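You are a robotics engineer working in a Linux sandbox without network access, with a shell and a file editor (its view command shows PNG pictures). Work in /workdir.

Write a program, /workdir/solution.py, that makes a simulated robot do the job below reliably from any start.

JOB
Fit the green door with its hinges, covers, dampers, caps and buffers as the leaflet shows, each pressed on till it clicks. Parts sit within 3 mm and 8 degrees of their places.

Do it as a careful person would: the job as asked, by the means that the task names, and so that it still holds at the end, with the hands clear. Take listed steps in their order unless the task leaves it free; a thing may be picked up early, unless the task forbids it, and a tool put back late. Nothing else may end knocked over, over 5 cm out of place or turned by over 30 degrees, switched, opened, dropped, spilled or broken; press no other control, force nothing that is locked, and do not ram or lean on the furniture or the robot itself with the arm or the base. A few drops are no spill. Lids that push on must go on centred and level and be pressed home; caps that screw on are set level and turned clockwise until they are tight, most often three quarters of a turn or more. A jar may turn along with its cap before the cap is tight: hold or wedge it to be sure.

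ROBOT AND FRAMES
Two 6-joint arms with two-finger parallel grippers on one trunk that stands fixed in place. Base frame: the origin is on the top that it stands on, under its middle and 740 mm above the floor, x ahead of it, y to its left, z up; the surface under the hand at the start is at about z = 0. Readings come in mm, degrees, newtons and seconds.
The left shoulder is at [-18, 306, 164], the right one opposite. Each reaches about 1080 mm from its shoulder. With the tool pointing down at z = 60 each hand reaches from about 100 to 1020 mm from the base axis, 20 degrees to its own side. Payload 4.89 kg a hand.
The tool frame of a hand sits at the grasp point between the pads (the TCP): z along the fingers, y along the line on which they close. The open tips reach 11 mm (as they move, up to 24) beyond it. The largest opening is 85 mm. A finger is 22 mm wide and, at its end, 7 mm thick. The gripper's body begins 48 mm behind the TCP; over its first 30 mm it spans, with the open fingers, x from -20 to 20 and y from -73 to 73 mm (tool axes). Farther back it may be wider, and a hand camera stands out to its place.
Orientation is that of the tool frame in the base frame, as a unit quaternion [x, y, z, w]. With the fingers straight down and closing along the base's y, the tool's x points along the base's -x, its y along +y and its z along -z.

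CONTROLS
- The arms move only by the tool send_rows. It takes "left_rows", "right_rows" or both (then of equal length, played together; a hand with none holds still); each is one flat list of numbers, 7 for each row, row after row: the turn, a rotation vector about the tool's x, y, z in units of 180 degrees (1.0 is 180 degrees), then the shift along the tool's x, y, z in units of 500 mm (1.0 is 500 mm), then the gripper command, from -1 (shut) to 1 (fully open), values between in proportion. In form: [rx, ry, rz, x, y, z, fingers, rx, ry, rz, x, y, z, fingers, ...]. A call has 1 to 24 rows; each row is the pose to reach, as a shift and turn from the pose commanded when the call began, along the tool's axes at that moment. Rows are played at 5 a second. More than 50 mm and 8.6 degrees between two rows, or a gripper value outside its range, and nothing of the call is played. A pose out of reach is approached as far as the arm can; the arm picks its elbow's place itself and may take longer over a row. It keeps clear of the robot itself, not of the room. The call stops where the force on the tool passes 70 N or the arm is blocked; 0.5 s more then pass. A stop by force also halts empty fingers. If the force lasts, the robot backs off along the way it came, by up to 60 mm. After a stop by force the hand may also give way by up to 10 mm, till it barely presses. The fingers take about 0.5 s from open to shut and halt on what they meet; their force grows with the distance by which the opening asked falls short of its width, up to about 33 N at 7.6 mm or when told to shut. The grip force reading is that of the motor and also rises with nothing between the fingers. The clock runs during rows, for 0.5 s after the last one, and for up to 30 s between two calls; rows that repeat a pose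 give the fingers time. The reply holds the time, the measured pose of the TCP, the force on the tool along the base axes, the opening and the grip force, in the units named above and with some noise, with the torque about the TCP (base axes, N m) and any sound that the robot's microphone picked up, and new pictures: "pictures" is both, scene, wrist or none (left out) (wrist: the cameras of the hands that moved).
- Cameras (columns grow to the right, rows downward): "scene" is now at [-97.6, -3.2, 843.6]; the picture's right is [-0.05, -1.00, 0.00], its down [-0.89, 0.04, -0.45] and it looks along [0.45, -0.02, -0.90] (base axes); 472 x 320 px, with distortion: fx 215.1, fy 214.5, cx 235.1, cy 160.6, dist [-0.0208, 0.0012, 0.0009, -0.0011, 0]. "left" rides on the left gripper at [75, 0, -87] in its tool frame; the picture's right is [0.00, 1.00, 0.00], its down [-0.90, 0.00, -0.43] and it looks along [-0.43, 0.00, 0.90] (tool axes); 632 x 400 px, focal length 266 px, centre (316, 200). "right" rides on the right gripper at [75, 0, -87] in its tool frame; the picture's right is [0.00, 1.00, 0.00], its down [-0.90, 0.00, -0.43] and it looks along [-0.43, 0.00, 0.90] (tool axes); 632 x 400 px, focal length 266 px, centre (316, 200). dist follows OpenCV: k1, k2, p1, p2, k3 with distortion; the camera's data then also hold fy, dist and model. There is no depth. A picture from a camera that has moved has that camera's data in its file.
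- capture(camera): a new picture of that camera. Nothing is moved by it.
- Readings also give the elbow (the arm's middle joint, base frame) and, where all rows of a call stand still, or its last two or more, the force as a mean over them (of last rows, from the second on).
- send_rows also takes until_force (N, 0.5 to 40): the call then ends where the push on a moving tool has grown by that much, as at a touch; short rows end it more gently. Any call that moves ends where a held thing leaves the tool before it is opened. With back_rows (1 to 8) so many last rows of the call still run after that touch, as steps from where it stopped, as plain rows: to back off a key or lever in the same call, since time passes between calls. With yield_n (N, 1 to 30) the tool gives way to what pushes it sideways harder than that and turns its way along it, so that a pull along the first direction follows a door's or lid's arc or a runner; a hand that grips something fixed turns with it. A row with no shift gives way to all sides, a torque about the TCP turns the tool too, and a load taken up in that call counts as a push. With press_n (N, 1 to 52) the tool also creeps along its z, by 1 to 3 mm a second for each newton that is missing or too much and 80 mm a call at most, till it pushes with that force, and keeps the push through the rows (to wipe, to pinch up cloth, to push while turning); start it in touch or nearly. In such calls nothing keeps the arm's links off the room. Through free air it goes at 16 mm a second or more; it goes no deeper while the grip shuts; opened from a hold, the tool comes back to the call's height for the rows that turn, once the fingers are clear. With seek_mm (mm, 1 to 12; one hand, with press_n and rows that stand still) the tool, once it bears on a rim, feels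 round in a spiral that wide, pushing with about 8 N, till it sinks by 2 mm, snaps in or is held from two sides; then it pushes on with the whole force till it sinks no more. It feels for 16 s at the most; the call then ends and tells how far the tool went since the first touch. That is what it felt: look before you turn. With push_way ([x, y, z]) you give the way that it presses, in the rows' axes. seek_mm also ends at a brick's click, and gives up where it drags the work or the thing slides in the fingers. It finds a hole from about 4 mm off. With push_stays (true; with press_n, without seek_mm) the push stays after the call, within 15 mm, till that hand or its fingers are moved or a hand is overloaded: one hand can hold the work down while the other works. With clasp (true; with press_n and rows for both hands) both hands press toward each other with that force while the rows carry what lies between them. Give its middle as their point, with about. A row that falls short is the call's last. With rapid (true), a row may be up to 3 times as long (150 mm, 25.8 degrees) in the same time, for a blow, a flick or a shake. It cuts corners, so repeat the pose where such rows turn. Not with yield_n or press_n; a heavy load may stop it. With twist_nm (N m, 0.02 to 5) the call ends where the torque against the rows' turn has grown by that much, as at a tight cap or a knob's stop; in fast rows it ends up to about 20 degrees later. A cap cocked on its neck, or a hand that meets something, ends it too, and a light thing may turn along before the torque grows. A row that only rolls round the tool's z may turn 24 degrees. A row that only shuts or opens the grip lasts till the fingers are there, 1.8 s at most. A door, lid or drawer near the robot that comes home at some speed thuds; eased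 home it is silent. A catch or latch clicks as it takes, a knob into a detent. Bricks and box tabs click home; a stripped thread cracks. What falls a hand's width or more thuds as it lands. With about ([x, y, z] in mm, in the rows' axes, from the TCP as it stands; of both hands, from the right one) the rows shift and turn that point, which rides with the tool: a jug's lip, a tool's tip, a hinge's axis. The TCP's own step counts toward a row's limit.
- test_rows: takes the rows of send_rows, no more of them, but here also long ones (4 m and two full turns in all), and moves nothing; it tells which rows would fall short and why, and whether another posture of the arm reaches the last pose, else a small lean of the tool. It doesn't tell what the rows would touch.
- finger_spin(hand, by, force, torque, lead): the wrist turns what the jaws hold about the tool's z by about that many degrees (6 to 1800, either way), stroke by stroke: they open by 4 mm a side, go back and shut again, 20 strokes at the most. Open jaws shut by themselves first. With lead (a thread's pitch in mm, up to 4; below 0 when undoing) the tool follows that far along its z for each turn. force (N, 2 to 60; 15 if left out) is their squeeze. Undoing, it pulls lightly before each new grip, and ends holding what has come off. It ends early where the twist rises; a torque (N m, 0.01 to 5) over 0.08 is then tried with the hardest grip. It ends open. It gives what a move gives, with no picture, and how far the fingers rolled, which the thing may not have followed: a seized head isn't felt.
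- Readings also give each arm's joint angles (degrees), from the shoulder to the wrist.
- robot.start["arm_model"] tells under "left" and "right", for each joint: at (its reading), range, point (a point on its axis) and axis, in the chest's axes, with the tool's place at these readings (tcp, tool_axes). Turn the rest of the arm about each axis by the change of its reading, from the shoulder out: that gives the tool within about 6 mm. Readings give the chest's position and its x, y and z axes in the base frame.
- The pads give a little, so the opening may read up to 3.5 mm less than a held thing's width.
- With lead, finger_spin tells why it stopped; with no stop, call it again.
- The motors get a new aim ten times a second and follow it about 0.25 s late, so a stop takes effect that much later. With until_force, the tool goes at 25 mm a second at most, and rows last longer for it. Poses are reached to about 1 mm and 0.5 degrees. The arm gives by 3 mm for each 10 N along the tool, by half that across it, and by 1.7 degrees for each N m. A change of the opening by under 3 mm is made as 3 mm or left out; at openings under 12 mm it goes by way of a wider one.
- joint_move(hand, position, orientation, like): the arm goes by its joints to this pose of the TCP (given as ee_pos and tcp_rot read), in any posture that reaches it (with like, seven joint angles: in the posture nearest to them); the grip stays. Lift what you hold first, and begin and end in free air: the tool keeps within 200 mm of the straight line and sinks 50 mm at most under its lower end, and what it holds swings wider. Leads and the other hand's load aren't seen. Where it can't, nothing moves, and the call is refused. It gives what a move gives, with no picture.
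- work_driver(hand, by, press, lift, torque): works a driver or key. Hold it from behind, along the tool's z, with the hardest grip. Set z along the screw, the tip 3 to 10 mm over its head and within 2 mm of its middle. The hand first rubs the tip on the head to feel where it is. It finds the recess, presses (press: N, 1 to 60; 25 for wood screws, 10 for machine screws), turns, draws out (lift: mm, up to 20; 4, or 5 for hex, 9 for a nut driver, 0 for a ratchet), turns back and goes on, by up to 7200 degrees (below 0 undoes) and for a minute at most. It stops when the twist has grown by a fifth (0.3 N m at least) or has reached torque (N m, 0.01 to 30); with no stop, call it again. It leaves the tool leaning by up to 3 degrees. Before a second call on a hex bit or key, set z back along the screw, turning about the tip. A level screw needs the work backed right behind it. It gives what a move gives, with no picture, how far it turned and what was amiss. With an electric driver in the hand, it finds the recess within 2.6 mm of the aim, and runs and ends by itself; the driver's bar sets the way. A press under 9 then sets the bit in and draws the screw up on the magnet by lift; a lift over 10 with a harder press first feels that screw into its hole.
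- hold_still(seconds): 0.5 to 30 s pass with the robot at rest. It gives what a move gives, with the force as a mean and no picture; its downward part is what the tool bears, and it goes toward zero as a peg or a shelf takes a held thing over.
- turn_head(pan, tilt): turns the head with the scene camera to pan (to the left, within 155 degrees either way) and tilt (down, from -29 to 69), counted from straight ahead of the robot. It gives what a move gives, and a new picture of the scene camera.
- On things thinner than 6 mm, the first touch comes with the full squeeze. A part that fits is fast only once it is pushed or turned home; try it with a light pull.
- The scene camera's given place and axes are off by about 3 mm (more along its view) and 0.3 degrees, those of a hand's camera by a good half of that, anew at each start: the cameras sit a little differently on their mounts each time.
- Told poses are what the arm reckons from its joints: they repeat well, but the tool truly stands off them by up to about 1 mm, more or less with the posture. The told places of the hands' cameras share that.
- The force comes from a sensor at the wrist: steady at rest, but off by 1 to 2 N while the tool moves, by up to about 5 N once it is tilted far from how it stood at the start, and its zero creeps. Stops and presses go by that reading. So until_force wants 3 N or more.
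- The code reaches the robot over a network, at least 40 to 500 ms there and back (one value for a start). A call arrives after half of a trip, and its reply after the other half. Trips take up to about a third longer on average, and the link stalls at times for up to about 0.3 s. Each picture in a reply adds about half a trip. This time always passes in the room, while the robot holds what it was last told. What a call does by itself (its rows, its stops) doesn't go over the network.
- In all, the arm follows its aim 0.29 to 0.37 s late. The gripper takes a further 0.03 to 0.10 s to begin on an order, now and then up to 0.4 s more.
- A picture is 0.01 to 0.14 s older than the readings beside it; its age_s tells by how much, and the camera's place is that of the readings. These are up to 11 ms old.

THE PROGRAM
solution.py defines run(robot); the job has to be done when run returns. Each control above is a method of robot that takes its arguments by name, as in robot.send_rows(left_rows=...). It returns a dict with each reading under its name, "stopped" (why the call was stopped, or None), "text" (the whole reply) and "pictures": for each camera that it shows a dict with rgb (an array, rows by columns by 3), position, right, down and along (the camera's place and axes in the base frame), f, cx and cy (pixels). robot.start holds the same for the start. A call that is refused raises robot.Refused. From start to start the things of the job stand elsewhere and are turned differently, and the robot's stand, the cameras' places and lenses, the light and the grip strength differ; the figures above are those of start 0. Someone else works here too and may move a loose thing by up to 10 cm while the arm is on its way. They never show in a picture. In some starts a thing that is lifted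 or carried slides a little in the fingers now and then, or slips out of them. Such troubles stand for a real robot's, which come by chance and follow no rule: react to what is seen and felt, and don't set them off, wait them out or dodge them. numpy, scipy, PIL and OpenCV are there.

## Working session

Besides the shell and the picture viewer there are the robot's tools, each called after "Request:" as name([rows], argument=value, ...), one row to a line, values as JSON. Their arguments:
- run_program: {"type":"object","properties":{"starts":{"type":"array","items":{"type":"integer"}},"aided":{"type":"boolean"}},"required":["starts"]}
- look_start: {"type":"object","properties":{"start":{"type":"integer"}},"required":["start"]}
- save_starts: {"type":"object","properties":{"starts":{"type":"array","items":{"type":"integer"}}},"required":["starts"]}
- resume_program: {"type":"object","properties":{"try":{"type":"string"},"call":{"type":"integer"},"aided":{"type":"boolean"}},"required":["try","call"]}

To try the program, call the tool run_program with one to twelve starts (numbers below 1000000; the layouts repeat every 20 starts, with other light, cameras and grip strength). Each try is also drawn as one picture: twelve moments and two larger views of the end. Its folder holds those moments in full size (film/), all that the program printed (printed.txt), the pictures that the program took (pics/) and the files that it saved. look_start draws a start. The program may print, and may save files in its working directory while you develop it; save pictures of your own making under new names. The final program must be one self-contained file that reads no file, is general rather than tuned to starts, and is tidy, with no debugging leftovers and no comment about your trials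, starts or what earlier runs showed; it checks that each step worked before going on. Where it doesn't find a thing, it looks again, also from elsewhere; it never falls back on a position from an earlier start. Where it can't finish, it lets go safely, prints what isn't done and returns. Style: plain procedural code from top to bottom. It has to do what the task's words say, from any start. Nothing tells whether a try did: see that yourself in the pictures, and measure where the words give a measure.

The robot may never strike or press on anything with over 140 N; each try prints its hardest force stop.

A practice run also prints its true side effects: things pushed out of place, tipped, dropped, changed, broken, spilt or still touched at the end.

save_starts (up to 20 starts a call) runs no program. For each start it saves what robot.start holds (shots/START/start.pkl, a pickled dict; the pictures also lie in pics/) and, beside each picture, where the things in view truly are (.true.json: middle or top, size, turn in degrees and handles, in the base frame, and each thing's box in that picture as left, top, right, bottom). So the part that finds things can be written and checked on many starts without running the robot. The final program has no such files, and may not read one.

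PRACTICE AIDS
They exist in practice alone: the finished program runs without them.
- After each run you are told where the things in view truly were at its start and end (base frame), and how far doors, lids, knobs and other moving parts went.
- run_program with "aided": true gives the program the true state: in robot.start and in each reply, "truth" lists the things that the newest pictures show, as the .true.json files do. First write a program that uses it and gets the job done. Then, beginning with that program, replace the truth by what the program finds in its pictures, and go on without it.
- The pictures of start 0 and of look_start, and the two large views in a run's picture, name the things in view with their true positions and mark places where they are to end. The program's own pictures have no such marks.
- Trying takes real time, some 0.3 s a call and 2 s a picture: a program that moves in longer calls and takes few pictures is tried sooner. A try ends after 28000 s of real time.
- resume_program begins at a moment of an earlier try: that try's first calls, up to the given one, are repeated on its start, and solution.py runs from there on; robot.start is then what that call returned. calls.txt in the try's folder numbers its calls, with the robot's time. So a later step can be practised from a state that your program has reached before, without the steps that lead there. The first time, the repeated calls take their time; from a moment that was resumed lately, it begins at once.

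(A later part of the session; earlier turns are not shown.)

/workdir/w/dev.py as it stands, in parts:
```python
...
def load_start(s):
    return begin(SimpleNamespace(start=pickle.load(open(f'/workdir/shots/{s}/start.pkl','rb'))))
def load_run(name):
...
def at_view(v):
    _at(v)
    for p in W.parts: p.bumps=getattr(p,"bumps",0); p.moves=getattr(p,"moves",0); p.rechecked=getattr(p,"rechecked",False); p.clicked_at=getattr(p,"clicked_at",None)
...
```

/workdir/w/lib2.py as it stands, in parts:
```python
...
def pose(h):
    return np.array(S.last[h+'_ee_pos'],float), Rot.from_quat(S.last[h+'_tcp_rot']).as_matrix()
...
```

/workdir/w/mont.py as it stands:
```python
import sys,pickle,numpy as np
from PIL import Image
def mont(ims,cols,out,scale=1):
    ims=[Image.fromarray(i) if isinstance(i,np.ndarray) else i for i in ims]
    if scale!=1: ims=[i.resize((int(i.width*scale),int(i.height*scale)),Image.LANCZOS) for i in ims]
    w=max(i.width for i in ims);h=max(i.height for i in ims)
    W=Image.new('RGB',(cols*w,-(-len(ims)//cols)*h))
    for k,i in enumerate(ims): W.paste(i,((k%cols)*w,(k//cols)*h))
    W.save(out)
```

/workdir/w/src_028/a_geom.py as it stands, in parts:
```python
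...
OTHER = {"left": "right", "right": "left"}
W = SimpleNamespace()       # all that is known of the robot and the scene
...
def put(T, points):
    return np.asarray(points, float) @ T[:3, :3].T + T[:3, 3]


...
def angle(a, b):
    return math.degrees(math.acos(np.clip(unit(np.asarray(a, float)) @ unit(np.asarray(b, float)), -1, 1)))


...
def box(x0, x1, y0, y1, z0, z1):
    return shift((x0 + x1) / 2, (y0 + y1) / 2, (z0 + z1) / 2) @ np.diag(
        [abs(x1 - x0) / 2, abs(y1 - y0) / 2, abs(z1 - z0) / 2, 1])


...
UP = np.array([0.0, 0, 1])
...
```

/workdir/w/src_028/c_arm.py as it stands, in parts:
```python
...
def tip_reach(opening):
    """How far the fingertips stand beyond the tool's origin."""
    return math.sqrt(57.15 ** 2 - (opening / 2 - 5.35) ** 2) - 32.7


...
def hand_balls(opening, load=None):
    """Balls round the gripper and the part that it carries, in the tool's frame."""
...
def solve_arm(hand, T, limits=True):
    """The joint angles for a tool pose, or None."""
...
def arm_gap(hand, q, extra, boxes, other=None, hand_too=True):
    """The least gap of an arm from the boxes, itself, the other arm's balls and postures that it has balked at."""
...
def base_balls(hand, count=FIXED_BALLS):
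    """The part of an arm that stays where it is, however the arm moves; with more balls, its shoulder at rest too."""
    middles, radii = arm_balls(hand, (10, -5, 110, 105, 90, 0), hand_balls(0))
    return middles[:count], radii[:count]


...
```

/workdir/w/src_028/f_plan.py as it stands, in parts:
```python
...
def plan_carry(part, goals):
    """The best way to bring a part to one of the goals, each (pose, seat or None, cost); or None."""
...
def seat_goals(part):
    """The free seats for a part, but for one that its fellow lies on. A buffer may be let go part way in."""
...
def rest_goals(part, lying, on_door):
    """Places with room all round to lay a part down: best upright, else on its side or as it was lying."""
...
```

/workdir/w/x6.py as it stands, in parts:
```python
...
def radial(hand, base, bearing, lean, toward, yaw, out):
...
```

```bash
cd /workdir && cat > /tmp/an.py <<'E'
exec(open('/workdir/w/dev.py').read())
import re
load_start(18)
out=pickle.load(open('/workdir/runs/030_start18/radial.pkl','rb'))
far=np.array([box(5000,5001,0,1,0,1)])
for hand,base,op,bear,lean,tow,yaw,radii,qq,oq,text in out:
    m=re.search(r'row (\d+)',text)
    g=[arm_gap(hand,qq,hand_balls(w),far,base_balls(OTHER[hand])) for w in (40,max(min(op,85),0))]
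    if m:
        k=int(m.group(1))-6
        if k<0 or k>=len(radii): print(round(op),lean,tow,yaw,'row',k+6,text[:120]); continue
        print(round(op),lean,tow,yaw,'fails at r',radii[k],'gap40 %.1f gapW %.1f'%(g[0][k],g[1][k]), '| prev %.1f %.1f'%(g[0][k-1],g[1][k-1]), text[:110] if lean==35 else '')
    else: print(round(op),lean,tow,yaw,'ok to r',radii[-1],'gap40 %.1f gapW %.1f'%(g[0].min(),g[1].min()))
E
python3 /tmp/an.py
```

```text
85 35 -25 0 ok to r 108.0 gap40 -2.9 gapW 1.9
85 35 -25 180 ok to r 108.0 gap40 -2.9 gapW 1.9
85 35 0 0 ok to r 96.0 gap40 -5.5 gapW 0.1
85 35 0 180 ok to r 96.0 gap40 -5.5 gapW 8.2
85 35 25 0 fails at r 116.0 gap40 -1.9 gapW -1.9 | prev 0.8 0.8 left hand would fall short: row 11, 12, 13, 14, 15, 16 (row 11: the arm would meet the robot's body; short by 
85 35 25 180 fails at r 136.0 gap40 24.6 gapW 27.7 | prev -14.6 -8.9 left hand would fall short: row 6, 7, 8, 9, 10, 11, 12, 13, 14, 15, 16 (row 6: the arm would meet the robot's 
85 45 -25 0 fails at r 96.0 gap40 -13.0 gapW -5.8 | prev -9.1 -2.3 
85 45 -25 180 fails at r 96.0 gap40 -13.0 gapW -5.8 | prev -9.1 -2.3 
85 45 0 0 fails at r 76.0 gap40 -23.4 gapW -7.2 | prev -19.5 -3.6 
85 45 0 180 fails at r 76.0 gap40 -23.4 gapW -7.2 | prev -19.5 -3.6 
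85 45 25 0 fails at r 96.0 gap40 -13.0 gapW -5.8 | prev -9.1 -2.3 
85 45 25 180 fails at r 136.0 gap40 26.2 gapW 30.9 | prev -43.6 -32.8 
85 55 -25 0 fails at r 92.0 gap40 -15.5 gapW -6.9 | prev -11.6 -3.3 
85 55 -25 180 fails at r 92.0 gap40 -15.5 gapW -6.9 | prev -11.6 -3.3 
85 55 0 0 fails at r 72.0 gap40 -25.9 gapW -8.6 | prev -22.0 -5.0 
85 55 0 180 fails at r 72.0 gap40 -25.9 gapW -8.6 | prev -22.0 -5.0 
85 55 25 0 fails at r 92.0 gap40 -15.5 gapW -6.9 | prev -11.6 -3.3 
85 62 -25 0 fails at r 88.0 gap40 -18.6 gapW -9.0 | prev -14.7 -5.5 
85 62 -25 180 fails at r 88.0 gap40 -18.6 gapW -9.0 | prev -14.7 -5.5 
85 62 0 0 fails at r 68.0 gap40 -29.0 gapW -11.0 | prev -25.1 -7.4 
85 62 0 180 fails at r 68.0 gap40 -29.0 gapW -11.0 | prev -25.1 -7.4 
85 62 25 0 fails at r 88.0 gap40 -18.6 gapW -9.0 | prev -14.7 -5.5 
50 35 -25 0 ok to r 108.0 gap40 -2.9 gapW -3.0
50 35 -25 180 ok to r 108.0 gap40 -2.9 gapW -3.0
50 35 0 0 ok to r 96.0 gap40 -5.5 gapW -3.4
50 35 0 180 ok to r 96.0 gap40 -5.5 gapW -3.4
50 35 25 0 fails at r 116.0 gap40 -1.9 gapW -1.9 | prev 0.8 0.8 left hand would fall short: row 11, 12, 13, 14, 15, 16 (row 11: the arm would meet the robot's body; short by 
50 35 25 180 fails at r 136.0 gap40 24.6 gapW 24.3 | prev -14.6 -14.5 left hand would fall short: row 6, 7, 8, 9, 10, 11, 12, 13, 14, 15, 16 (row 6: joint 6 at its end (1 is at the
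50 45 -25 0 fails at r 100.0 gap40 -9.1 gapW -8.8 | prev -5.2 -5.0 
50 45 -25 180 fails at r 100.0 gap40 -9.1 gapW -8.8 | prev -5.2 -5.0 
50 45 0 0 fails at r 88.0 gap40 -11.7 gapW -9.2 | prev -7.8 -5.4 
50 45 0 180 fails at r 88.0 gap40 -11.7 gapW -9.2 | prev -7.8 -5.4 
50 45 25 0 fails at r 88.0 gap40 -20.7 gapW -20.3 | prev -16.8 -16.5 
50 45 25 180 fails at r 136.0 gap40 26.2 gapW 26.1 | prev -43.6 -42.6 
50 55 -25 0 fails at r 96.0 gap40 -11.6 gapW -11.1 | prev -7.7 -7.3 
50 55 -25 180 fails at r 96.0 gap40 -11.6 gapW -11.1 | prev -7.7 -7.3 
50 55 0 0 fails at r 84.0 gap40 -14.2 gapW -11.6 | prev -10.3 -7.7 
50 55 0 180 fails at r 84.0 gap40 -14.2 gapW -11.6 | prev -10.3 -7.7 
50 55 25 0 fails at r 84.0 gap40 -23.2 gapW -22.5 | prev -19.3 -18.7 
50 62 -25 0 fails at r 92.0 gap40 -14.7 gapW -14.0 | prev -10.8 -10.2 
50 62 -25 180 fails at r 92.0 gap40 -14.7 gapW -14.0 | prev -10.8 -10.2 
50 62 0 0 fails at r 80.0 gap40 -17.4 gapW -14.6 | prev -13.5 -10.8 
50 62 0 180 fails at r 80.0 gap40 -17.4 gapW -14.6 | prev -13.5 -10.8 
50 62 25 0 fails at r 80.0 gap40 -26.3 gapW -25.4 | prev -22.4 -21.6 
26 35 -25 0 ok to r 108.0 gap40 -2.9 gapW -2.0
26 35 -25 180 ok to r 108.0 gap40 -2.9 gapW -2.0
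26 35 0 0 fails at r 96.0 gap40 -5.5 gapW -7.5 | prev -1.6 -3.5 left hand would fall short: row 16 (row 16: the arm would meet the robot's body; short by 4.0 mm and 0.0 degre
26 35 0 180 fails at r 96.0 gap40 -5.5 gapW -7.5 | prev -1.6 -3.5 left hand would fall short: row 16 (row 16: the arm would meet the robot's body; short by 4.0 mm and 0.0 degre
26 35 25 0 fails at r 116.0 gap40 -1.9 gapW -1.9 | prev 0.8 0.8 left hand would fall short: row 11, 12, 13, 14, 15, 16 (row 11: the arm would meet the robot's body; short by 
26 35 25 180 fails at r 136.0 gap40 24.6 gapW 25.8 | prev -14.6 -13.8 left hand would fall short: row 6, 7, 8, 9, 10, 11, 12, 13, 14, 15, 16 (row 6: joint 6 at its end (1 is at the
26 45 -25 0 fails at r 100.0 gap40 -9.1 gapW -8.4 | prev -5.2 -4.5 
26 45 -25 180 fails at r 100.0 gap40 -9.1 gapW -8.4 | prev -5.2 -4.5 
26 45 0 0 fails at r 92.0 gap40 -7.8 gapW -9.9 | prev -3.9 -6.0 
26 45 0 180 fails at r 92.0 gap40 -7.8 gapW -9.9 | prev -3.9 -6.0 
26 45 25 0 fails at r 88.0 gap40 -20.7 gapW -20.2 | prev -16.8 -16.3 
26 45 25 180 fails at r 136.0 gap40 26.2 gapW 27.2 | prev -43.6 -43.7 
26 55 -25 0 fails at r 96.0 gap40 -11.6 gapW -11.1 | prev -7.7 -7.2 
26 55 -25 180 fails at r 96.0 gap40 -11.6 gapW -11.1 | prev -7.7 -7.2 
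26 55 0 0 fails at r 88.0 gap40 -10.3 gapW -12.6 | prev -6.4 -8.7 
26 55 0 180 fails at r 88.0 gap40 -10.3 gapW -12.6 | prev -6.4 -8.7 
26 55 25 0 fails at r 84.0 gap40 -23.2 gapW -22.9 | prev -19.3 -19.0 
26 62 -25 0 fails at r 92.0 gap40 -14.7 gapW -14.4 | prev -10.8 -10.5 
26 62 -25 180 fails at r 92.0 gap40 -14.7 gapW -14.4 | prev -10.8 -10.5 
26 62 0 0 fails at r 84.0 gap40 -13.5 gapW -15.9 | prev -9.6 -11.9 
26 62 0 180 fails at r 84.0 gap40 -13.5 gapW -15.9 | prev -9.6 -11.9 
26 62 25 0 fails at r 80.0 gap40 -26.3 gapW -26.2 | prev -22.4 -22.3 
0 35 -25 0 ok to r 108.0 gap40 -2.9 gapW 2.4
0 35 -25 180 ok to r 108.0 gap40 -2.9 gapW 2.4
0 35 0 0 fails at r 96.0 gap40 -5.5 gapW -8.6 | prev -1.6 -4.6 left hand would fall short: row 16 (row 16: the arm would meet the robot's body; short by 3.0 mm and 0.0 degre
0 35 0 180 fails at r 96.0 gap40 -5.5 gapW -8.6 | prev -1.6 -4.6 left hand would fall short: row 16 (row 16: the arm would meet the robot's body; short by 3.0 mm and 0.0 degre
0 35 25 0 fails at r 116.0 gap40 -1.9 gapW -1.9 | prev 0.8 0.8 left hand would fall short: row 11, 12, 13, 14, 15, 16 (row 11: the arm would meet the robot's body; short by 
0 35 25 180 fails at r 136.0 gap40 24.6 gapW 30.4 | prev -14.6 -9.6 left hand would fall short: row 6, 7, 8, 9, 10, 11, 12, 13, 14, 15, 16 (row 6: joint 6 at its end (1 is at the
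0 45 -25 0 fails at r 92.0 gap40 -16.8 gapW -12.2 | prev -13.0 -8.2 
0 45 -25 180 fails at r 92.0 gap40 -16.8 gapW -12.2 | prev -13.0 -8.2 
0 45 0 0 fails at r 92.0 gap40 -7.8 gapW -11.2 | prev -3.9 -7.2 
0 45 0 180 fails at r 92.0 gap40 -7.8 gapW -11.2 | prev -3.9 -7.2 
0 45 25 0 fails at r 88.0 gap40 -20.7 gapW -16.2 | prev -16.8 -12.2 
0 45 25 180 fails at r 136.0 gap40 26.2 gapW 31.7 | prev -43.6 -40.2 
0 55 -25 0 fails at r 92.0 gap40 -15.5 gapW -11.1 | prev -11.6 -7.1 
0 55 -25 180 fails at r 92.0 gap40 -15.5 gapW -11.1 | prev -11.6 -7.1 
0 55 0 0 fails at r 88.0 gap40 -10.3 gapW -13.9 | prev -6.4 -9.9 
0 55 0 180 fails at r 88.0 gap40 -10.3 gapW -13.9 | prev -6.4 -9.9 
0 55 25 0 fails at r 84.0 gap40 -23.2 gapW -19.1 | prev -19.3 -15.1 
0 62 -25 0 fails at r 88.0 gap40 -18.6 gapW -14.4 | prev -14.7 -10.5 
0 62 -25 180 fails at r 88.0 gap40 -18.6 gapW -14.4 | prev -14.7 -10.5 
0 62 0 0 fails at r 84.0 gap40 -13.5 gapW -17.2 | prev -9.6 -13.2 
0 62 0 180 fails at r 84.0 gap40 -13.5 gapW -17.2 | prev -9.6 -13.2 
0 62 25 0 fails at r 84.0 gap40 -22.4 gapW -18.4 | prev -18.6 -14.4 
```

```bash
cd /workdir && grep -n "daring" src/*.py | cut -c1-170; grep -n "SURROUNDINGS\|HEAD_POST\|def fixed_boxes" -A3 src/b_models.py | head -50; grep -n "def fixed_boxes" -A14 src/*.py; tail -15 runs/029_start178/log.txt | cut -c1-200; cat w/hooks.py | head -90
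```

```text
src/c_arm.py:122:        gap = np.minimum(gap, W.daring + ball_gap(middles[..., near, :], radii[near], middles[..., far, :], radii[far]))
src/c_arm.py:124:        gap = np.minimum(gap, W.daring + ball_gap(middles, radii, *other))
src/c_arm.py:282:    if ball_gap(*arm_balls(hand, goal, extra), *standing_balls(OTHER[hand])) < -W.daring and W.holder is None:
src/f_plan.py:109:    if shoulder < 20 and ball_gap(*balls, *W.resting[OTHER[hand]]).max() < 26 - W.daring:
src/f_plan.py:362:    for W.daring, aside in itertools.product((0, 6, 12), (False, True)):
src/f_plan.py:363:        extra = 2 * W.daring * (1 + balks) + (10 + 20 * part.moves) * aside
src/f_plan.py:369:                best = min(best, (extra + trouble, plan, W.daring), key=lambda b: b[0])
src/f_plan.py:370:    _, plan, W.daring = best
src/z_run.py:9:    W.balked, W.daring = {hand: [] for hand in HANDS}, 0
src/z_run.py:59:    levels, W.daring = put(part.pose, MODELS[part.kind].points)[:, Z], 6 * (part.setbacks % 3)
src/z_run.py:122:    hand, W.daring = hand_with(part), 0
118:SURROUNDINGS = np.array([
119-    box(-700, 1500, -450, 400, -100, 0),        # table
120-    LEAFLET, box(-212, 212, 260, 400, 0, 170),  # leaflet and its stand
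121-    box(-700, 1500, 365, 600, 0, 1200),         # wall behind
--
127:HEAD_POST = np.array([box(-50, 50, -50, 50, 0, 70), box(-110, 80, -30, 30, 65, 110),
128-                      shift(-2, 0, 100) @ turn(Y, -9) @ box(-26, 26, -26, 26, 0, 700),
129-                      box(-220, -40, -90, 90, 740, 950)])
130-
--
174:def fixed_boxes():
175:    return np.concatenate([W.board @ SURROUNDINGS, HEAD_POST, W.board @ BOARD_BOXES])
176-
177-
178-def part_boxes(parts):
src/b_models.py:174:def fixed_boxes():
src/b_models.py-175-    return np.concatenate([W.board @ SURROUNDINGS, HEAD_POST, W.board @ BOARD_BOXES])
src/b_models.py-176-
src/b_models.py-177-
src/b_models.py-178-def part_boxes(parts):
src/b_models.py-179-    return np.concatenate([NO_BOXES] + [p.pose @ MODELS[p.kind].boxes for p in parts if p.pose is not None])
src/b_models.py-180-
src/b_models.py-181-
src/b_models.py-182-def scene_boxes(without=None):
src/b_models.py-183-    """Boxes round all that stands on or by the table, but for the part named."""
src/b_models.py-184-    door = NO_BOXES if W.door is None else W.door @ MODELS["door"].boxes
src/b_models.py-185-    return np.concatenate([fixed_boxes(), door, part_boxes(p for p in W.parts if p is not without)])
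Setback: the left arm did not get where it was sent: it fell short.
 == buffer c622 t1473 setbacks 33
  [1480 c626 v148] identify buffer l [155. 453.2  6.8][41.8 90. 180.] moved 0.3 m0.67
Setback: the fingers can't get at a buffer.
 == buffer c626 t1480 setbacks 35
  [1493 c630 v150] identify buffer l [155. 453.3  6.8][41.8 90. 180.] moved 0.1 m0.69
  [1493 c630 v150] plan_carry buffer to seat NONE cpu 0
  [1493 c630 v150] plan_carry buffer ASIDE NONE cpu 4
  [1493 c630 v150] plan_carry buffer to seat NONE cpu 0
  [1493 c630 v150] plan_carry buffer ASIDE NONE cpu 4
  [1493 c630 v150] plan_carry buffer to seat NONE cpu 0
  [1493 c630 v150] plan_carry buffer ASIDE NONE cpu 4
Setback: the fingers can't get at a buffer.
Not fitted: buffer.
dev: sim 1520.8 real 2930 cpu 582 views 151
# ---------------------------------------------------------------- dev hooks
import warnings; warnings.simplefilter("ignore")
import pickle, time, traceback, base64
DEV = SimpleNamespace(views=[], tag="", log=[], t0=time.time(), calls=0, resume=None)
class Counting:
    def __init__(s, robot): s._r = robot; s.start = robot.start; s.Refused = robot.Refused
    def __getattr__(s, name):
        def call(**k):
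            r = getattr(s._r, name)(**k)
            DEV.calls += 1
            st = r.get("stopped")
            if st and "has grown" not in st and "changed by as much" not in st and "touch" not in st or k.get("seek_mm"):
                print(f"  <c{DEV.calls}> {st} | {r['text'][:260] if k.get('seek_mm') else ''}".replace("\n", " "))
            if r.get("heard") and r["heard"] != "snap": print(f"  <c{DEV.calls}> heard {r['heard']}")
            DEV.reply = r
            return r
        return call
_take_view = take_view
def take_view(camera):
    view = _take_view(camera)
    d = {k: v for k, v in vars(view).items() if k not in ("image", "rgb")}
    d.update(png=cv2.imencode(".png", view.rgb)[1], tag=DEV.tag, truth=DEV.reply.get("truth"), time=W.reading["time_s"],
             opening=opening(camera) if camera in HANDS else None, state=pickle.dumps(dev_state()))
    view.number = len(DEV.views)
    DEV.views.append(d)
    return view
def dev_state():
    s = {k: v for k, v in vars(W).items() if k not in ("robot", "reading")}
    s["reading"] = {k: v for k, v in W.reading.items() if k not in ("pictures", "text", "truth", "arm_model")}
    return s
def dev_save():
    pickle.dump({"views": DEV.views, "log": DEV.log, "state": dev_state()}, open("dev.pkl", "wb"))
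_run, _begin = run, begin
def begin(robot):
    return _begin(robot if isinstance(robot, Counting) else Counting(robot))
def run(robot):
    import builtins, io
    np.set_printoptions(precision=2, suppress=True, linewidth=170)
    log, short = open("log.txt", "w"), []
    def both(*a):
        text = " ".join(map(str, a)); log.write(text + "\n"); log.flush()
        if not text.startswith(" "): builtins.print(text[:1500])
    globals()["print"] = both
    try:
        if DEV.resume:
            vars(W).update(pickle.loads(base64.b64decode(DEV.resume))); W.robot = Counting(robot); note(robot.start)
            DEV.calls = DEV.first
            (globals().get("experiment") or fit_parts)()
            print("left:", [part.kind for part in W.parts if part.seat is None])
        else:
            (globals().get("experiment") or _run)(robot)
    except BaseException:
        print(traceback.format_exc())
    dev_save()
    print("dev: sim", W.reading["time_s"], "real", round(time.time() - DEV.t0), "cpu", round(time.process_time()), "views", len(DEV.views))
def _brief(v):
    if isinstance(v, np.ndarray) and v.shape == (4, 4):
        return f"{v[:3, 3].round(1)}{Rotation.from_matrix(v[:3, :3]).as_euler('ZYX', degrees=True).round(1)}".replace("  ", " ").replace("[ ", "[").replace(" ]", "]")
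    if isinstance(v, (float, np.floating)): return f"{v:.2f}"
    if isinstance(v, tuple): return "(" + ", ".join(map(_brief, v)) + ")"
    return str(v) if isinstance(v, (str, bool, int, np.bool_, type(None))) else "."
def trace(name, before=None, after=None):
    f = globals()[name]
    def g(*a, **k):
        b = before(*a, **k) if before else None
        r = f(*a, **k)
        if after is not False:
            print(f"  [{W.reading['time_s']:.0f} c{DEV.calls} v{len(DEV.views)-1}] {name} {after(r, b, *a, **k) if after else _brief(r)}")
        return r
    globals()[name] = g
def _stop(s): return f"{s.hand[0]} w{s.width:.0f}/{s.gape:.0f} t{angle((s.pose @ s.grasp)[:3, 2], -UP):.0f} at {s.grasp[:3, 3].round(0)} room {s.cost:.0f} e{getattr(s, 'effort', 0):.0f}" + (f" lift {s.lift:.0f}" if s.lift > .1 else "")
def _plan(r, b, part, goals):
    what = part.kind + (" to seat" if goals and goals[0][1] is not None else " ASIDE")
    if r is None: return f"{what} NONE cpu {time.process_time() - b:.0f}"
    return f"{what} c{r.cost:.0f} {_stop(r.pick)} -> {_stop(r.place)} {r.place.pose[:2, 3].round()}{' HANDOVER' * (r.meeting is not None)} cpu {time.process_time() - b:.0f}"
def _checkpoint(part):
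    DEV.tag = part.kind
    DEV.log.append(("state", DEV.calls, pickle.dumps(dev_state())))
    print(f" == {part.kind} c{DEV.calls} t{W.reading['time_s']:.0f} setbacks {part.setbacks}")
    if time.time() - DEV.t0 > 5200: raise KeyboardInterrupt("dev time limit")
trace("work_on", _checkpoint, False)
trace("plan_carry", lambda *a, **k: time.process_time(), _plan)
trace("plan_leave", None, lambda r, b, *a: r and _stop(r))
trace("track_door", lambda *a: W.door, lambda r, b, v, seat=None: f"{r:.2f} d{_brief(inv(b @ (np.eye(4) if seat is None else seat)) @ W.door @ (np.eye(4) if seat is None else seat))}")
trace("check_hand", lambda h, *v: W.load[h].in_hand, lambda r, b, h, v, *w: f"{r:.2f}{'x2' * len(w)} o{opening(h)} d{_brief(inv(b) @ W.load[h].in_hand)}{_true(v, W.load[h])}")
trace("identify", lambda p, *a: p.pose, lambda r, b, p, *a: f"{p.kind} {r[0].camera[0]} {_brief(p.pose)} moved {differs(p.kind, b, p.pose):.1f} m{refine(p, p.pose, r)[1]:.2f}")
trace("shove", None, lambda r, b, p: f"{p.hand} {_brief(p.start)} moved {r.round()} of {(p.end - p.start)[:3, 3].round()}")
trace("come_down", None, lambda r, b, h, *a: f"{h[0]} short {r:.1f}")
trace("feel_in", lambda h, w: tool_pose(h), lambda r, b, h, w: f"moved {(tool_pose(h) - b)[:3, 3].round(1)}")
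trace("press", lambda h, k, z, height: (height(), W.clicks), lambda r, b, h, k, z, height: f"{b[0]:.1f}->{height():.1f} f{(force(h) - z).round(0)} clicks {W.clicks - b[1]}")
```

```bash
cd /workdir && grep -n "== buffer" runs/029_start178/log.txt | head -4; awk '/== buffer/{f=1} f' runs/029_start178/log.txt | grep -v "plan_carry.*NONE" | cut -c1-210 | sed -n 1,75p
```

```text
134: == buffer c449 t754 setbacks 0
141: == buffer c455 t784 setbacks 2
143: == buffer c459 t789 setbacks 3
153: == buffer c495 t834 setbacks 0
 == buffer c449 t754 setbacks 0
  [758 c453 v86] identify buffer l [205.1 408.  8.3][74.5 84.5 180.] moved 2.7 m0.73
  [758 c453 v86] plan_carry buffer ASIDE c32 l w18/30 t30 at [-21.   4.   0.] room 5 e14 -> l w18/30 t30 at [-21.   4.   0.] room 0 e12 [323. 383.] cpu 2
  [758 c453 v86] plan_carry buffer ASIDE c32 l w18/30 t30 at [-21.   4.   0.] room 5 e14 -> l w18/30 t30 at [-21.   4.   0.] room 0 e11 [323. 383.] cpu 1
Setback: the buffer is no longer as it was seen.
 == buffer c455 t784 setbacks 2
Setback: a buffer is not where it was thought to be.
 == buffer c459 t789 setbacks 3
  [828 c491 v105] search_part [154.8 453.1  6.5][94.5  84.6 -124.9]
  [834 c495 v107] identify buffer l [155. 453.3  6.8][-138.6  90.   0.] moved 1.5 m0.64
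Setback: the fingers can't get at a buffer.
 == buffer c495 t834 setbacks 0
  [869 c499 v109] identify buffer r [289.7 -189.3  15.8][-163.2  90.   0.] moved 0.8 m0.69
  [869 c499 v109] plan_carry buffer to seat c52 r w8/28 t0 at [-20.   0. -14.] room 0 e1 -> l w14/26 t0 at [-0.  0. 25.] room 0 e9 lift 3 [368. -52.] HANDOVER cpu 9
  [891 c506 v110] come_down r short -0.1
  [893 c507 v110] close_on o7.7 f[-1.  0.  0.]
  [905 c513 v112] check_hand 0.58x2 o7.7 d[0.1 -0.1 0.5][-0. 0. -0.] true-mine(tool) [-0.5 -0.  -0.7]
  [914 c518 v112] come_down l short 0.1
  [915 c519 v112] close_on o12.8 f[ 4. -2.  2.]
  [926 c524 v113] check_hand 0.48 o13.2 d[-0.1 -0.2 -2.4][0. 0. -0.] true-mine(tool) [ 0.4 -0.1 -2.4]
  [926 c524 v113] track_door 0.73 d[-0.4 -0.2 -0.][0. 0. -0.]
  [926 c524 v113] plan_leave l w14/26 t0 at [ 1.  0. 28.] room 0 e0
  [926 c524 v113] hold_door None
  [930 c528 v115] check_hand 0.58 o13.2 d[0.1 0.2 -0.1][0. 0. -0.] true-mine(tool) [-0.1 -0.3 -2.1]
  [930 c528 v115] track_door 0.68 d[-0. -0.1 -0.][-0. -0. 0.]
  [938 c533 v115] come_down l short 7.0
  [948 c540 v115] press 5.0->-2.4 f[ 0.  2. 14.] clicks 1
  [954 c545 v116] confirm buffer DONE clicked True
 == buffer c545 t954 setbacks 5
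  [961 c549 v118] identify buffer l [155. 453.4  6.8][41.2  90. -180.] moved 0.2 m0.69
Setback: the fingers can't get at a buffer.
 == buffer c549 t961 setbacks 7
  [995 c553 v120] identify buffer l [155. 453.3  6.8][42.2  90. -180.] moved 0.3 m0.66
  <c554> SHORT left at [-48. -14. 145.  90. 111. -40.] gap 21 goal [-47.  -9. 146.  91. 114. -22.] other [35.  0. 49. 50. 90. 11.]
Setback: the left arm did not get where it was sent: it fell short.
 == buffer c555 t1022 setbacks 9
  [1025 c559 v122] identify buffer l [154.7 452.9  6.8][40.1  90. -180.] moved 0.8 m0.65
Setback: the fingers can't get at a buffer.
 == buffer c559 t1025 setbacks 11
  [1056 c563 v124] identify buffer l [155.6 453.1 11.7][41.  88.4 180.] moved 5.2 m0.71
Setback: the fingers can't get at a buffer.
 == buffer c563 t1056 setbacks 13
  [1090 c567 v126] identify buffer l [155.1 453.4  6.8][42.5 90. 180.] moved 5.2 m0.66
  <c569> SHORT left at [-57. -13. 145.  89. 109. -31.] gap 14 goal [-57.  -4. 148.  97. 111. -18.] other [35.  0. 49. 50. 90. 11.]
  [1122 c569 v126] come_down l short 51.5
  [1124 c571 v126] shove left [157.5 482.  28.][-150. -50. -180.] moved [ 8. -1.  0.] of [ 47. -81.  -0.]
 == buffer c571 t1124 setbacks 14
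  [1129 c575 v128] identify buffer l [155.1 453.3  6.8][41.3  90. -180.] moved 8.7 m0.71
Setback: the fingers can't get at a buffer.
 == buffer c575 t1129 setbacks 16
  [1162 c579 v130] identify buffer l [155. 453.1  6.8][41.3  90. -180.] moved 0.3 m0.62
  <c580> SHORT left at [-46. -17. 149.  97. 109. -28.] gap 18 goal [-57. -10. 146.  89. 110. -18.] other [35.  0. 49. 50. 90. 11.]
Setback: the left arm did not get where it was sent: it fell short.
 == buffer c581 t1194 setbacks 18
  [1198 c585 v132] identify buffer l [155.2 453.4  6.8][42.1 90. 180.] moved 0.4 m0.67
Setback: the fingers can't get at a buffer.
 == buffer c585 t1198 setbacks 20
  [1231 c589 v134] identify buffer l [155.2 453.6  6.8][42.1  90. -180.] moved 0.3 m0.64
Setback: the fingers can't get at a buffer.
 == buffer c589 t1231 setbacks 22
  [1265 c593 v136] identify buffer l [154.9 453.4  6.8][41.8  90. -180.] moved 0.4 m0.67
Setback: the fingers can't get at a buffer.
 == buffer c593 t1265 setbacks 24
  [1299 c597 v138] identify buffer l [155. 453.3  6.8][41.3  90. -180.] moved 0.3 m0.65
Setback: the fingers can't get at a buffer.
 == buffer c597 t1299 setbacks 26
  [1332 c601 v140] identify buffer l [154.9 453.4  6.8][42.1 90. 180.] moved 0.3 m0.63
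Setback: the fingers can't get at a buffer.
 == buffer c601 t1332 setbacks 28
  [1360 c605 v142] identify buffer l [155. 453.3  6.8][42.2 90. 180.] moved 0.1 m0.70
  <c608> SHORT left at [-57. -13. 146.  89. 109. 127.] gap 12 goal [-57.  -4. 148.  97. 111. 162.] other [35.  0. 49. 50. 90. 11.]
  [1393 c608 v142] come_down l short 50.0
  [1396 c610 v142] shove left [157.4 481.8 28.][30.1 50. 180.] moved [ 7. -2.  0.] of [ 17. -29.  -0.]
 == buffer c610 t1396 setbacks 29
  [1405 c615 v144] identify buffer l [155.2 453.  8.6][40.4 87.9 180.] moved 7.7 m0.76
```

```bash
cd /workdir && cat > /tmp/t.py <<'E'
exec(open('/workdir/w/dev.py').read())
views,log=load_run('029_start178')
at_view(views[118])
p=[p for p in W.parts if p.seat is None][0]
print(p.pose[:3,3],p.setbacks,W.balked)
p.pose[:3,3]=(155,453.3,6.8)
far=np.array([box(5000,5001,0,1,0,1)])
for d in (12,15,18,21,24,30):
    W.daring=d
    for aside in (False,True):
        t=time.time()
        plan=plan_carry(p, rest_goals(p,p.pose,True) if aside else seat_goals(p))
        if plan is None: print(d,aside,None,round(time.time()-t)); continue
        s=plan.pick; T=s.pose@s.grasp; q=solve_arm(s.hand,T); W.daring=0
        tip=put(T,(0,0,tip_reach(0)))
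        print(d,aside,s.hand,'cost %.0f effort %.0f'%(plan.cost,s.effort),'w',s.width,s.gape,'lean %.0f'%angle(T[:3,2],-UP),'toward %.0f'%math.degrees(math.atan2(-T[1,2],-T[0,2])),'tip r %.0f'%norm(tip[:2]-(60,420)),tip.round(),q.round(),'raw',arm_gap(s.hand,q,hand_balls(40),far,base_balls(OTHER[s.hand])).round(1),s.way.round(),plan.meeting is not None,round(time.time()-t)); W.daring=d
E
python3 /tmp/t.py
```

```text
[155.03 453.28   6.82] 5 {'left': [], 'right': []}
12 False None 2
12 True None 6
15 False None 0
15 True None 6
18 False None 7
18 True None 6
21 False None 7
21 True None 6
24 False None 7
24 True left cost 41 effort 22 w 14.0 34.0 lean 45 toward 41 tip r 91 [147. 447.  10.] [-63.  -9. 153. 101. 105. -15.] raw -17.1 [ 0.  0. 45.] False 1
30 False None 7
30 True left cost 36 effort 18 w 14.0 34.0 lean 45 toward 41 tip r 91 [147. 447.  10.] [-63.  -9. 153. 101. 105. 165.] raw -17.1 [ 0.  0. 45.] False 2
```

```bash
cd /workdir && sed -i 's/itertools.product((0, 6, 12), (False, True))/itertools.product((0, 6, 12, 24), (False, True))/' src/f_plan.py && grep -n "0, 6, 12, 24" src/f_plan.py && cat build.sh && ./build.sh && wc -l solution.py && awk 'length>120' solution.py | wc -l && python3 -m pyflakes solution.py 2>/dev/null | head; python3 -c "
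import ast,re
s=open('solution.py').read(); t=ast.parse(s)
names=[n.name for n in t.body if isinstance(n,(ast.FunctionDef,ast.ClassDef))]+[x.id for n in t.body if isinstance(n,ast.Assign) for g in n.targets for x in ast.walk(g) if isinstance(x,ast.Name)]
print([n for n in names if len(re.findall(r'\b'+n+r'\b',s))<2])
"; grep -n -i "truth\|open(\|pickle\|debug\|trial\|earlier\|start [0-9]" solution.py | head; head -40 solution.py
```

```text
362:    for W.daring, aside in itertools.product((0, 6, 12, 24), (False, True)):
#!/bin/bash
# build.sh            -> clean solution.py ; build.sh dev [experiment.py] -> with hooks
cd /workdir
python3 - "$@" <<'P'
import glob,sys
parts=[open(f).read().strip('\n') for f in sorted(glob.glob('src/[a-z]_*.py'))]
if len(sys.argv)>1:
    parts+= [open(f).read().strip('\n') for f in ['w/hooks.py']+sys.argv[2:]]
open('solution.py','w').write('\n\n\n'.join(parts)+'\n')
P
python3 -c "import ast;ast.parse(open('solution.py').read())" && wc -l solution.py
2543 solution.py
2543 solution.py
0
[]
1199:def look_at(hand, target, distance, earlier=(), spread=30, twist=0, leans=LEANS):
1200:    """Take a picture of a place, if it can be `spread` degrees aside and `twist` round from the earlier views."""
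1203:    sides = [camera_pose(view)[:3, 3] - target for view in earlier]
1212:            likeness += sum(max(0, twist - angle(view.tool[:3, X], pose[:3, X])) for view in earlier) / 2
"""Fit a cupboard door with its hinges, covers, dampers, caps and buffers.

Lengths are in mm, angles in degrees, forces in newtons. A pose is a 4 x 4 matrix. A box is a
4 x 4 matrix that maps the cube from -1 to 1 onto it.
"""
import contextlib
import functools
import itertools
import math
from types import SimpleNamespace

import cv2
import numpy as np
from numpy.linalg import inv, norm
from scipy.optimize import linprog
from scipy.spatial import ConvexHull
from scipy.spatial.transform import Rotation

X, Y, Z = 0, 1, 2
HANDS = ("left", "right")
OTHER = {"left": "right", "right": "left"}
W = SimpleNamespace()       # all that is known of the robot and the scene


class Setback(Exception):
    """A step did not work out; it may be tried again."""


class NoView(Setback):
    """No camera can be brought to where it would see a place."""


# ---------------------------------------------------------------- geometry

def turn(axis, degrees):
    a = np.radians(degrees)
    i, j = (axis + 1) % 3, (axis + 2) % 3
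    T = np.zeros(np.shape(a) + (4, 4))
    T[..., axis, axis] = T[..., 3, 3] = 1
    T[..., i, i] = T[..., j, j] = np.cos(a)
```

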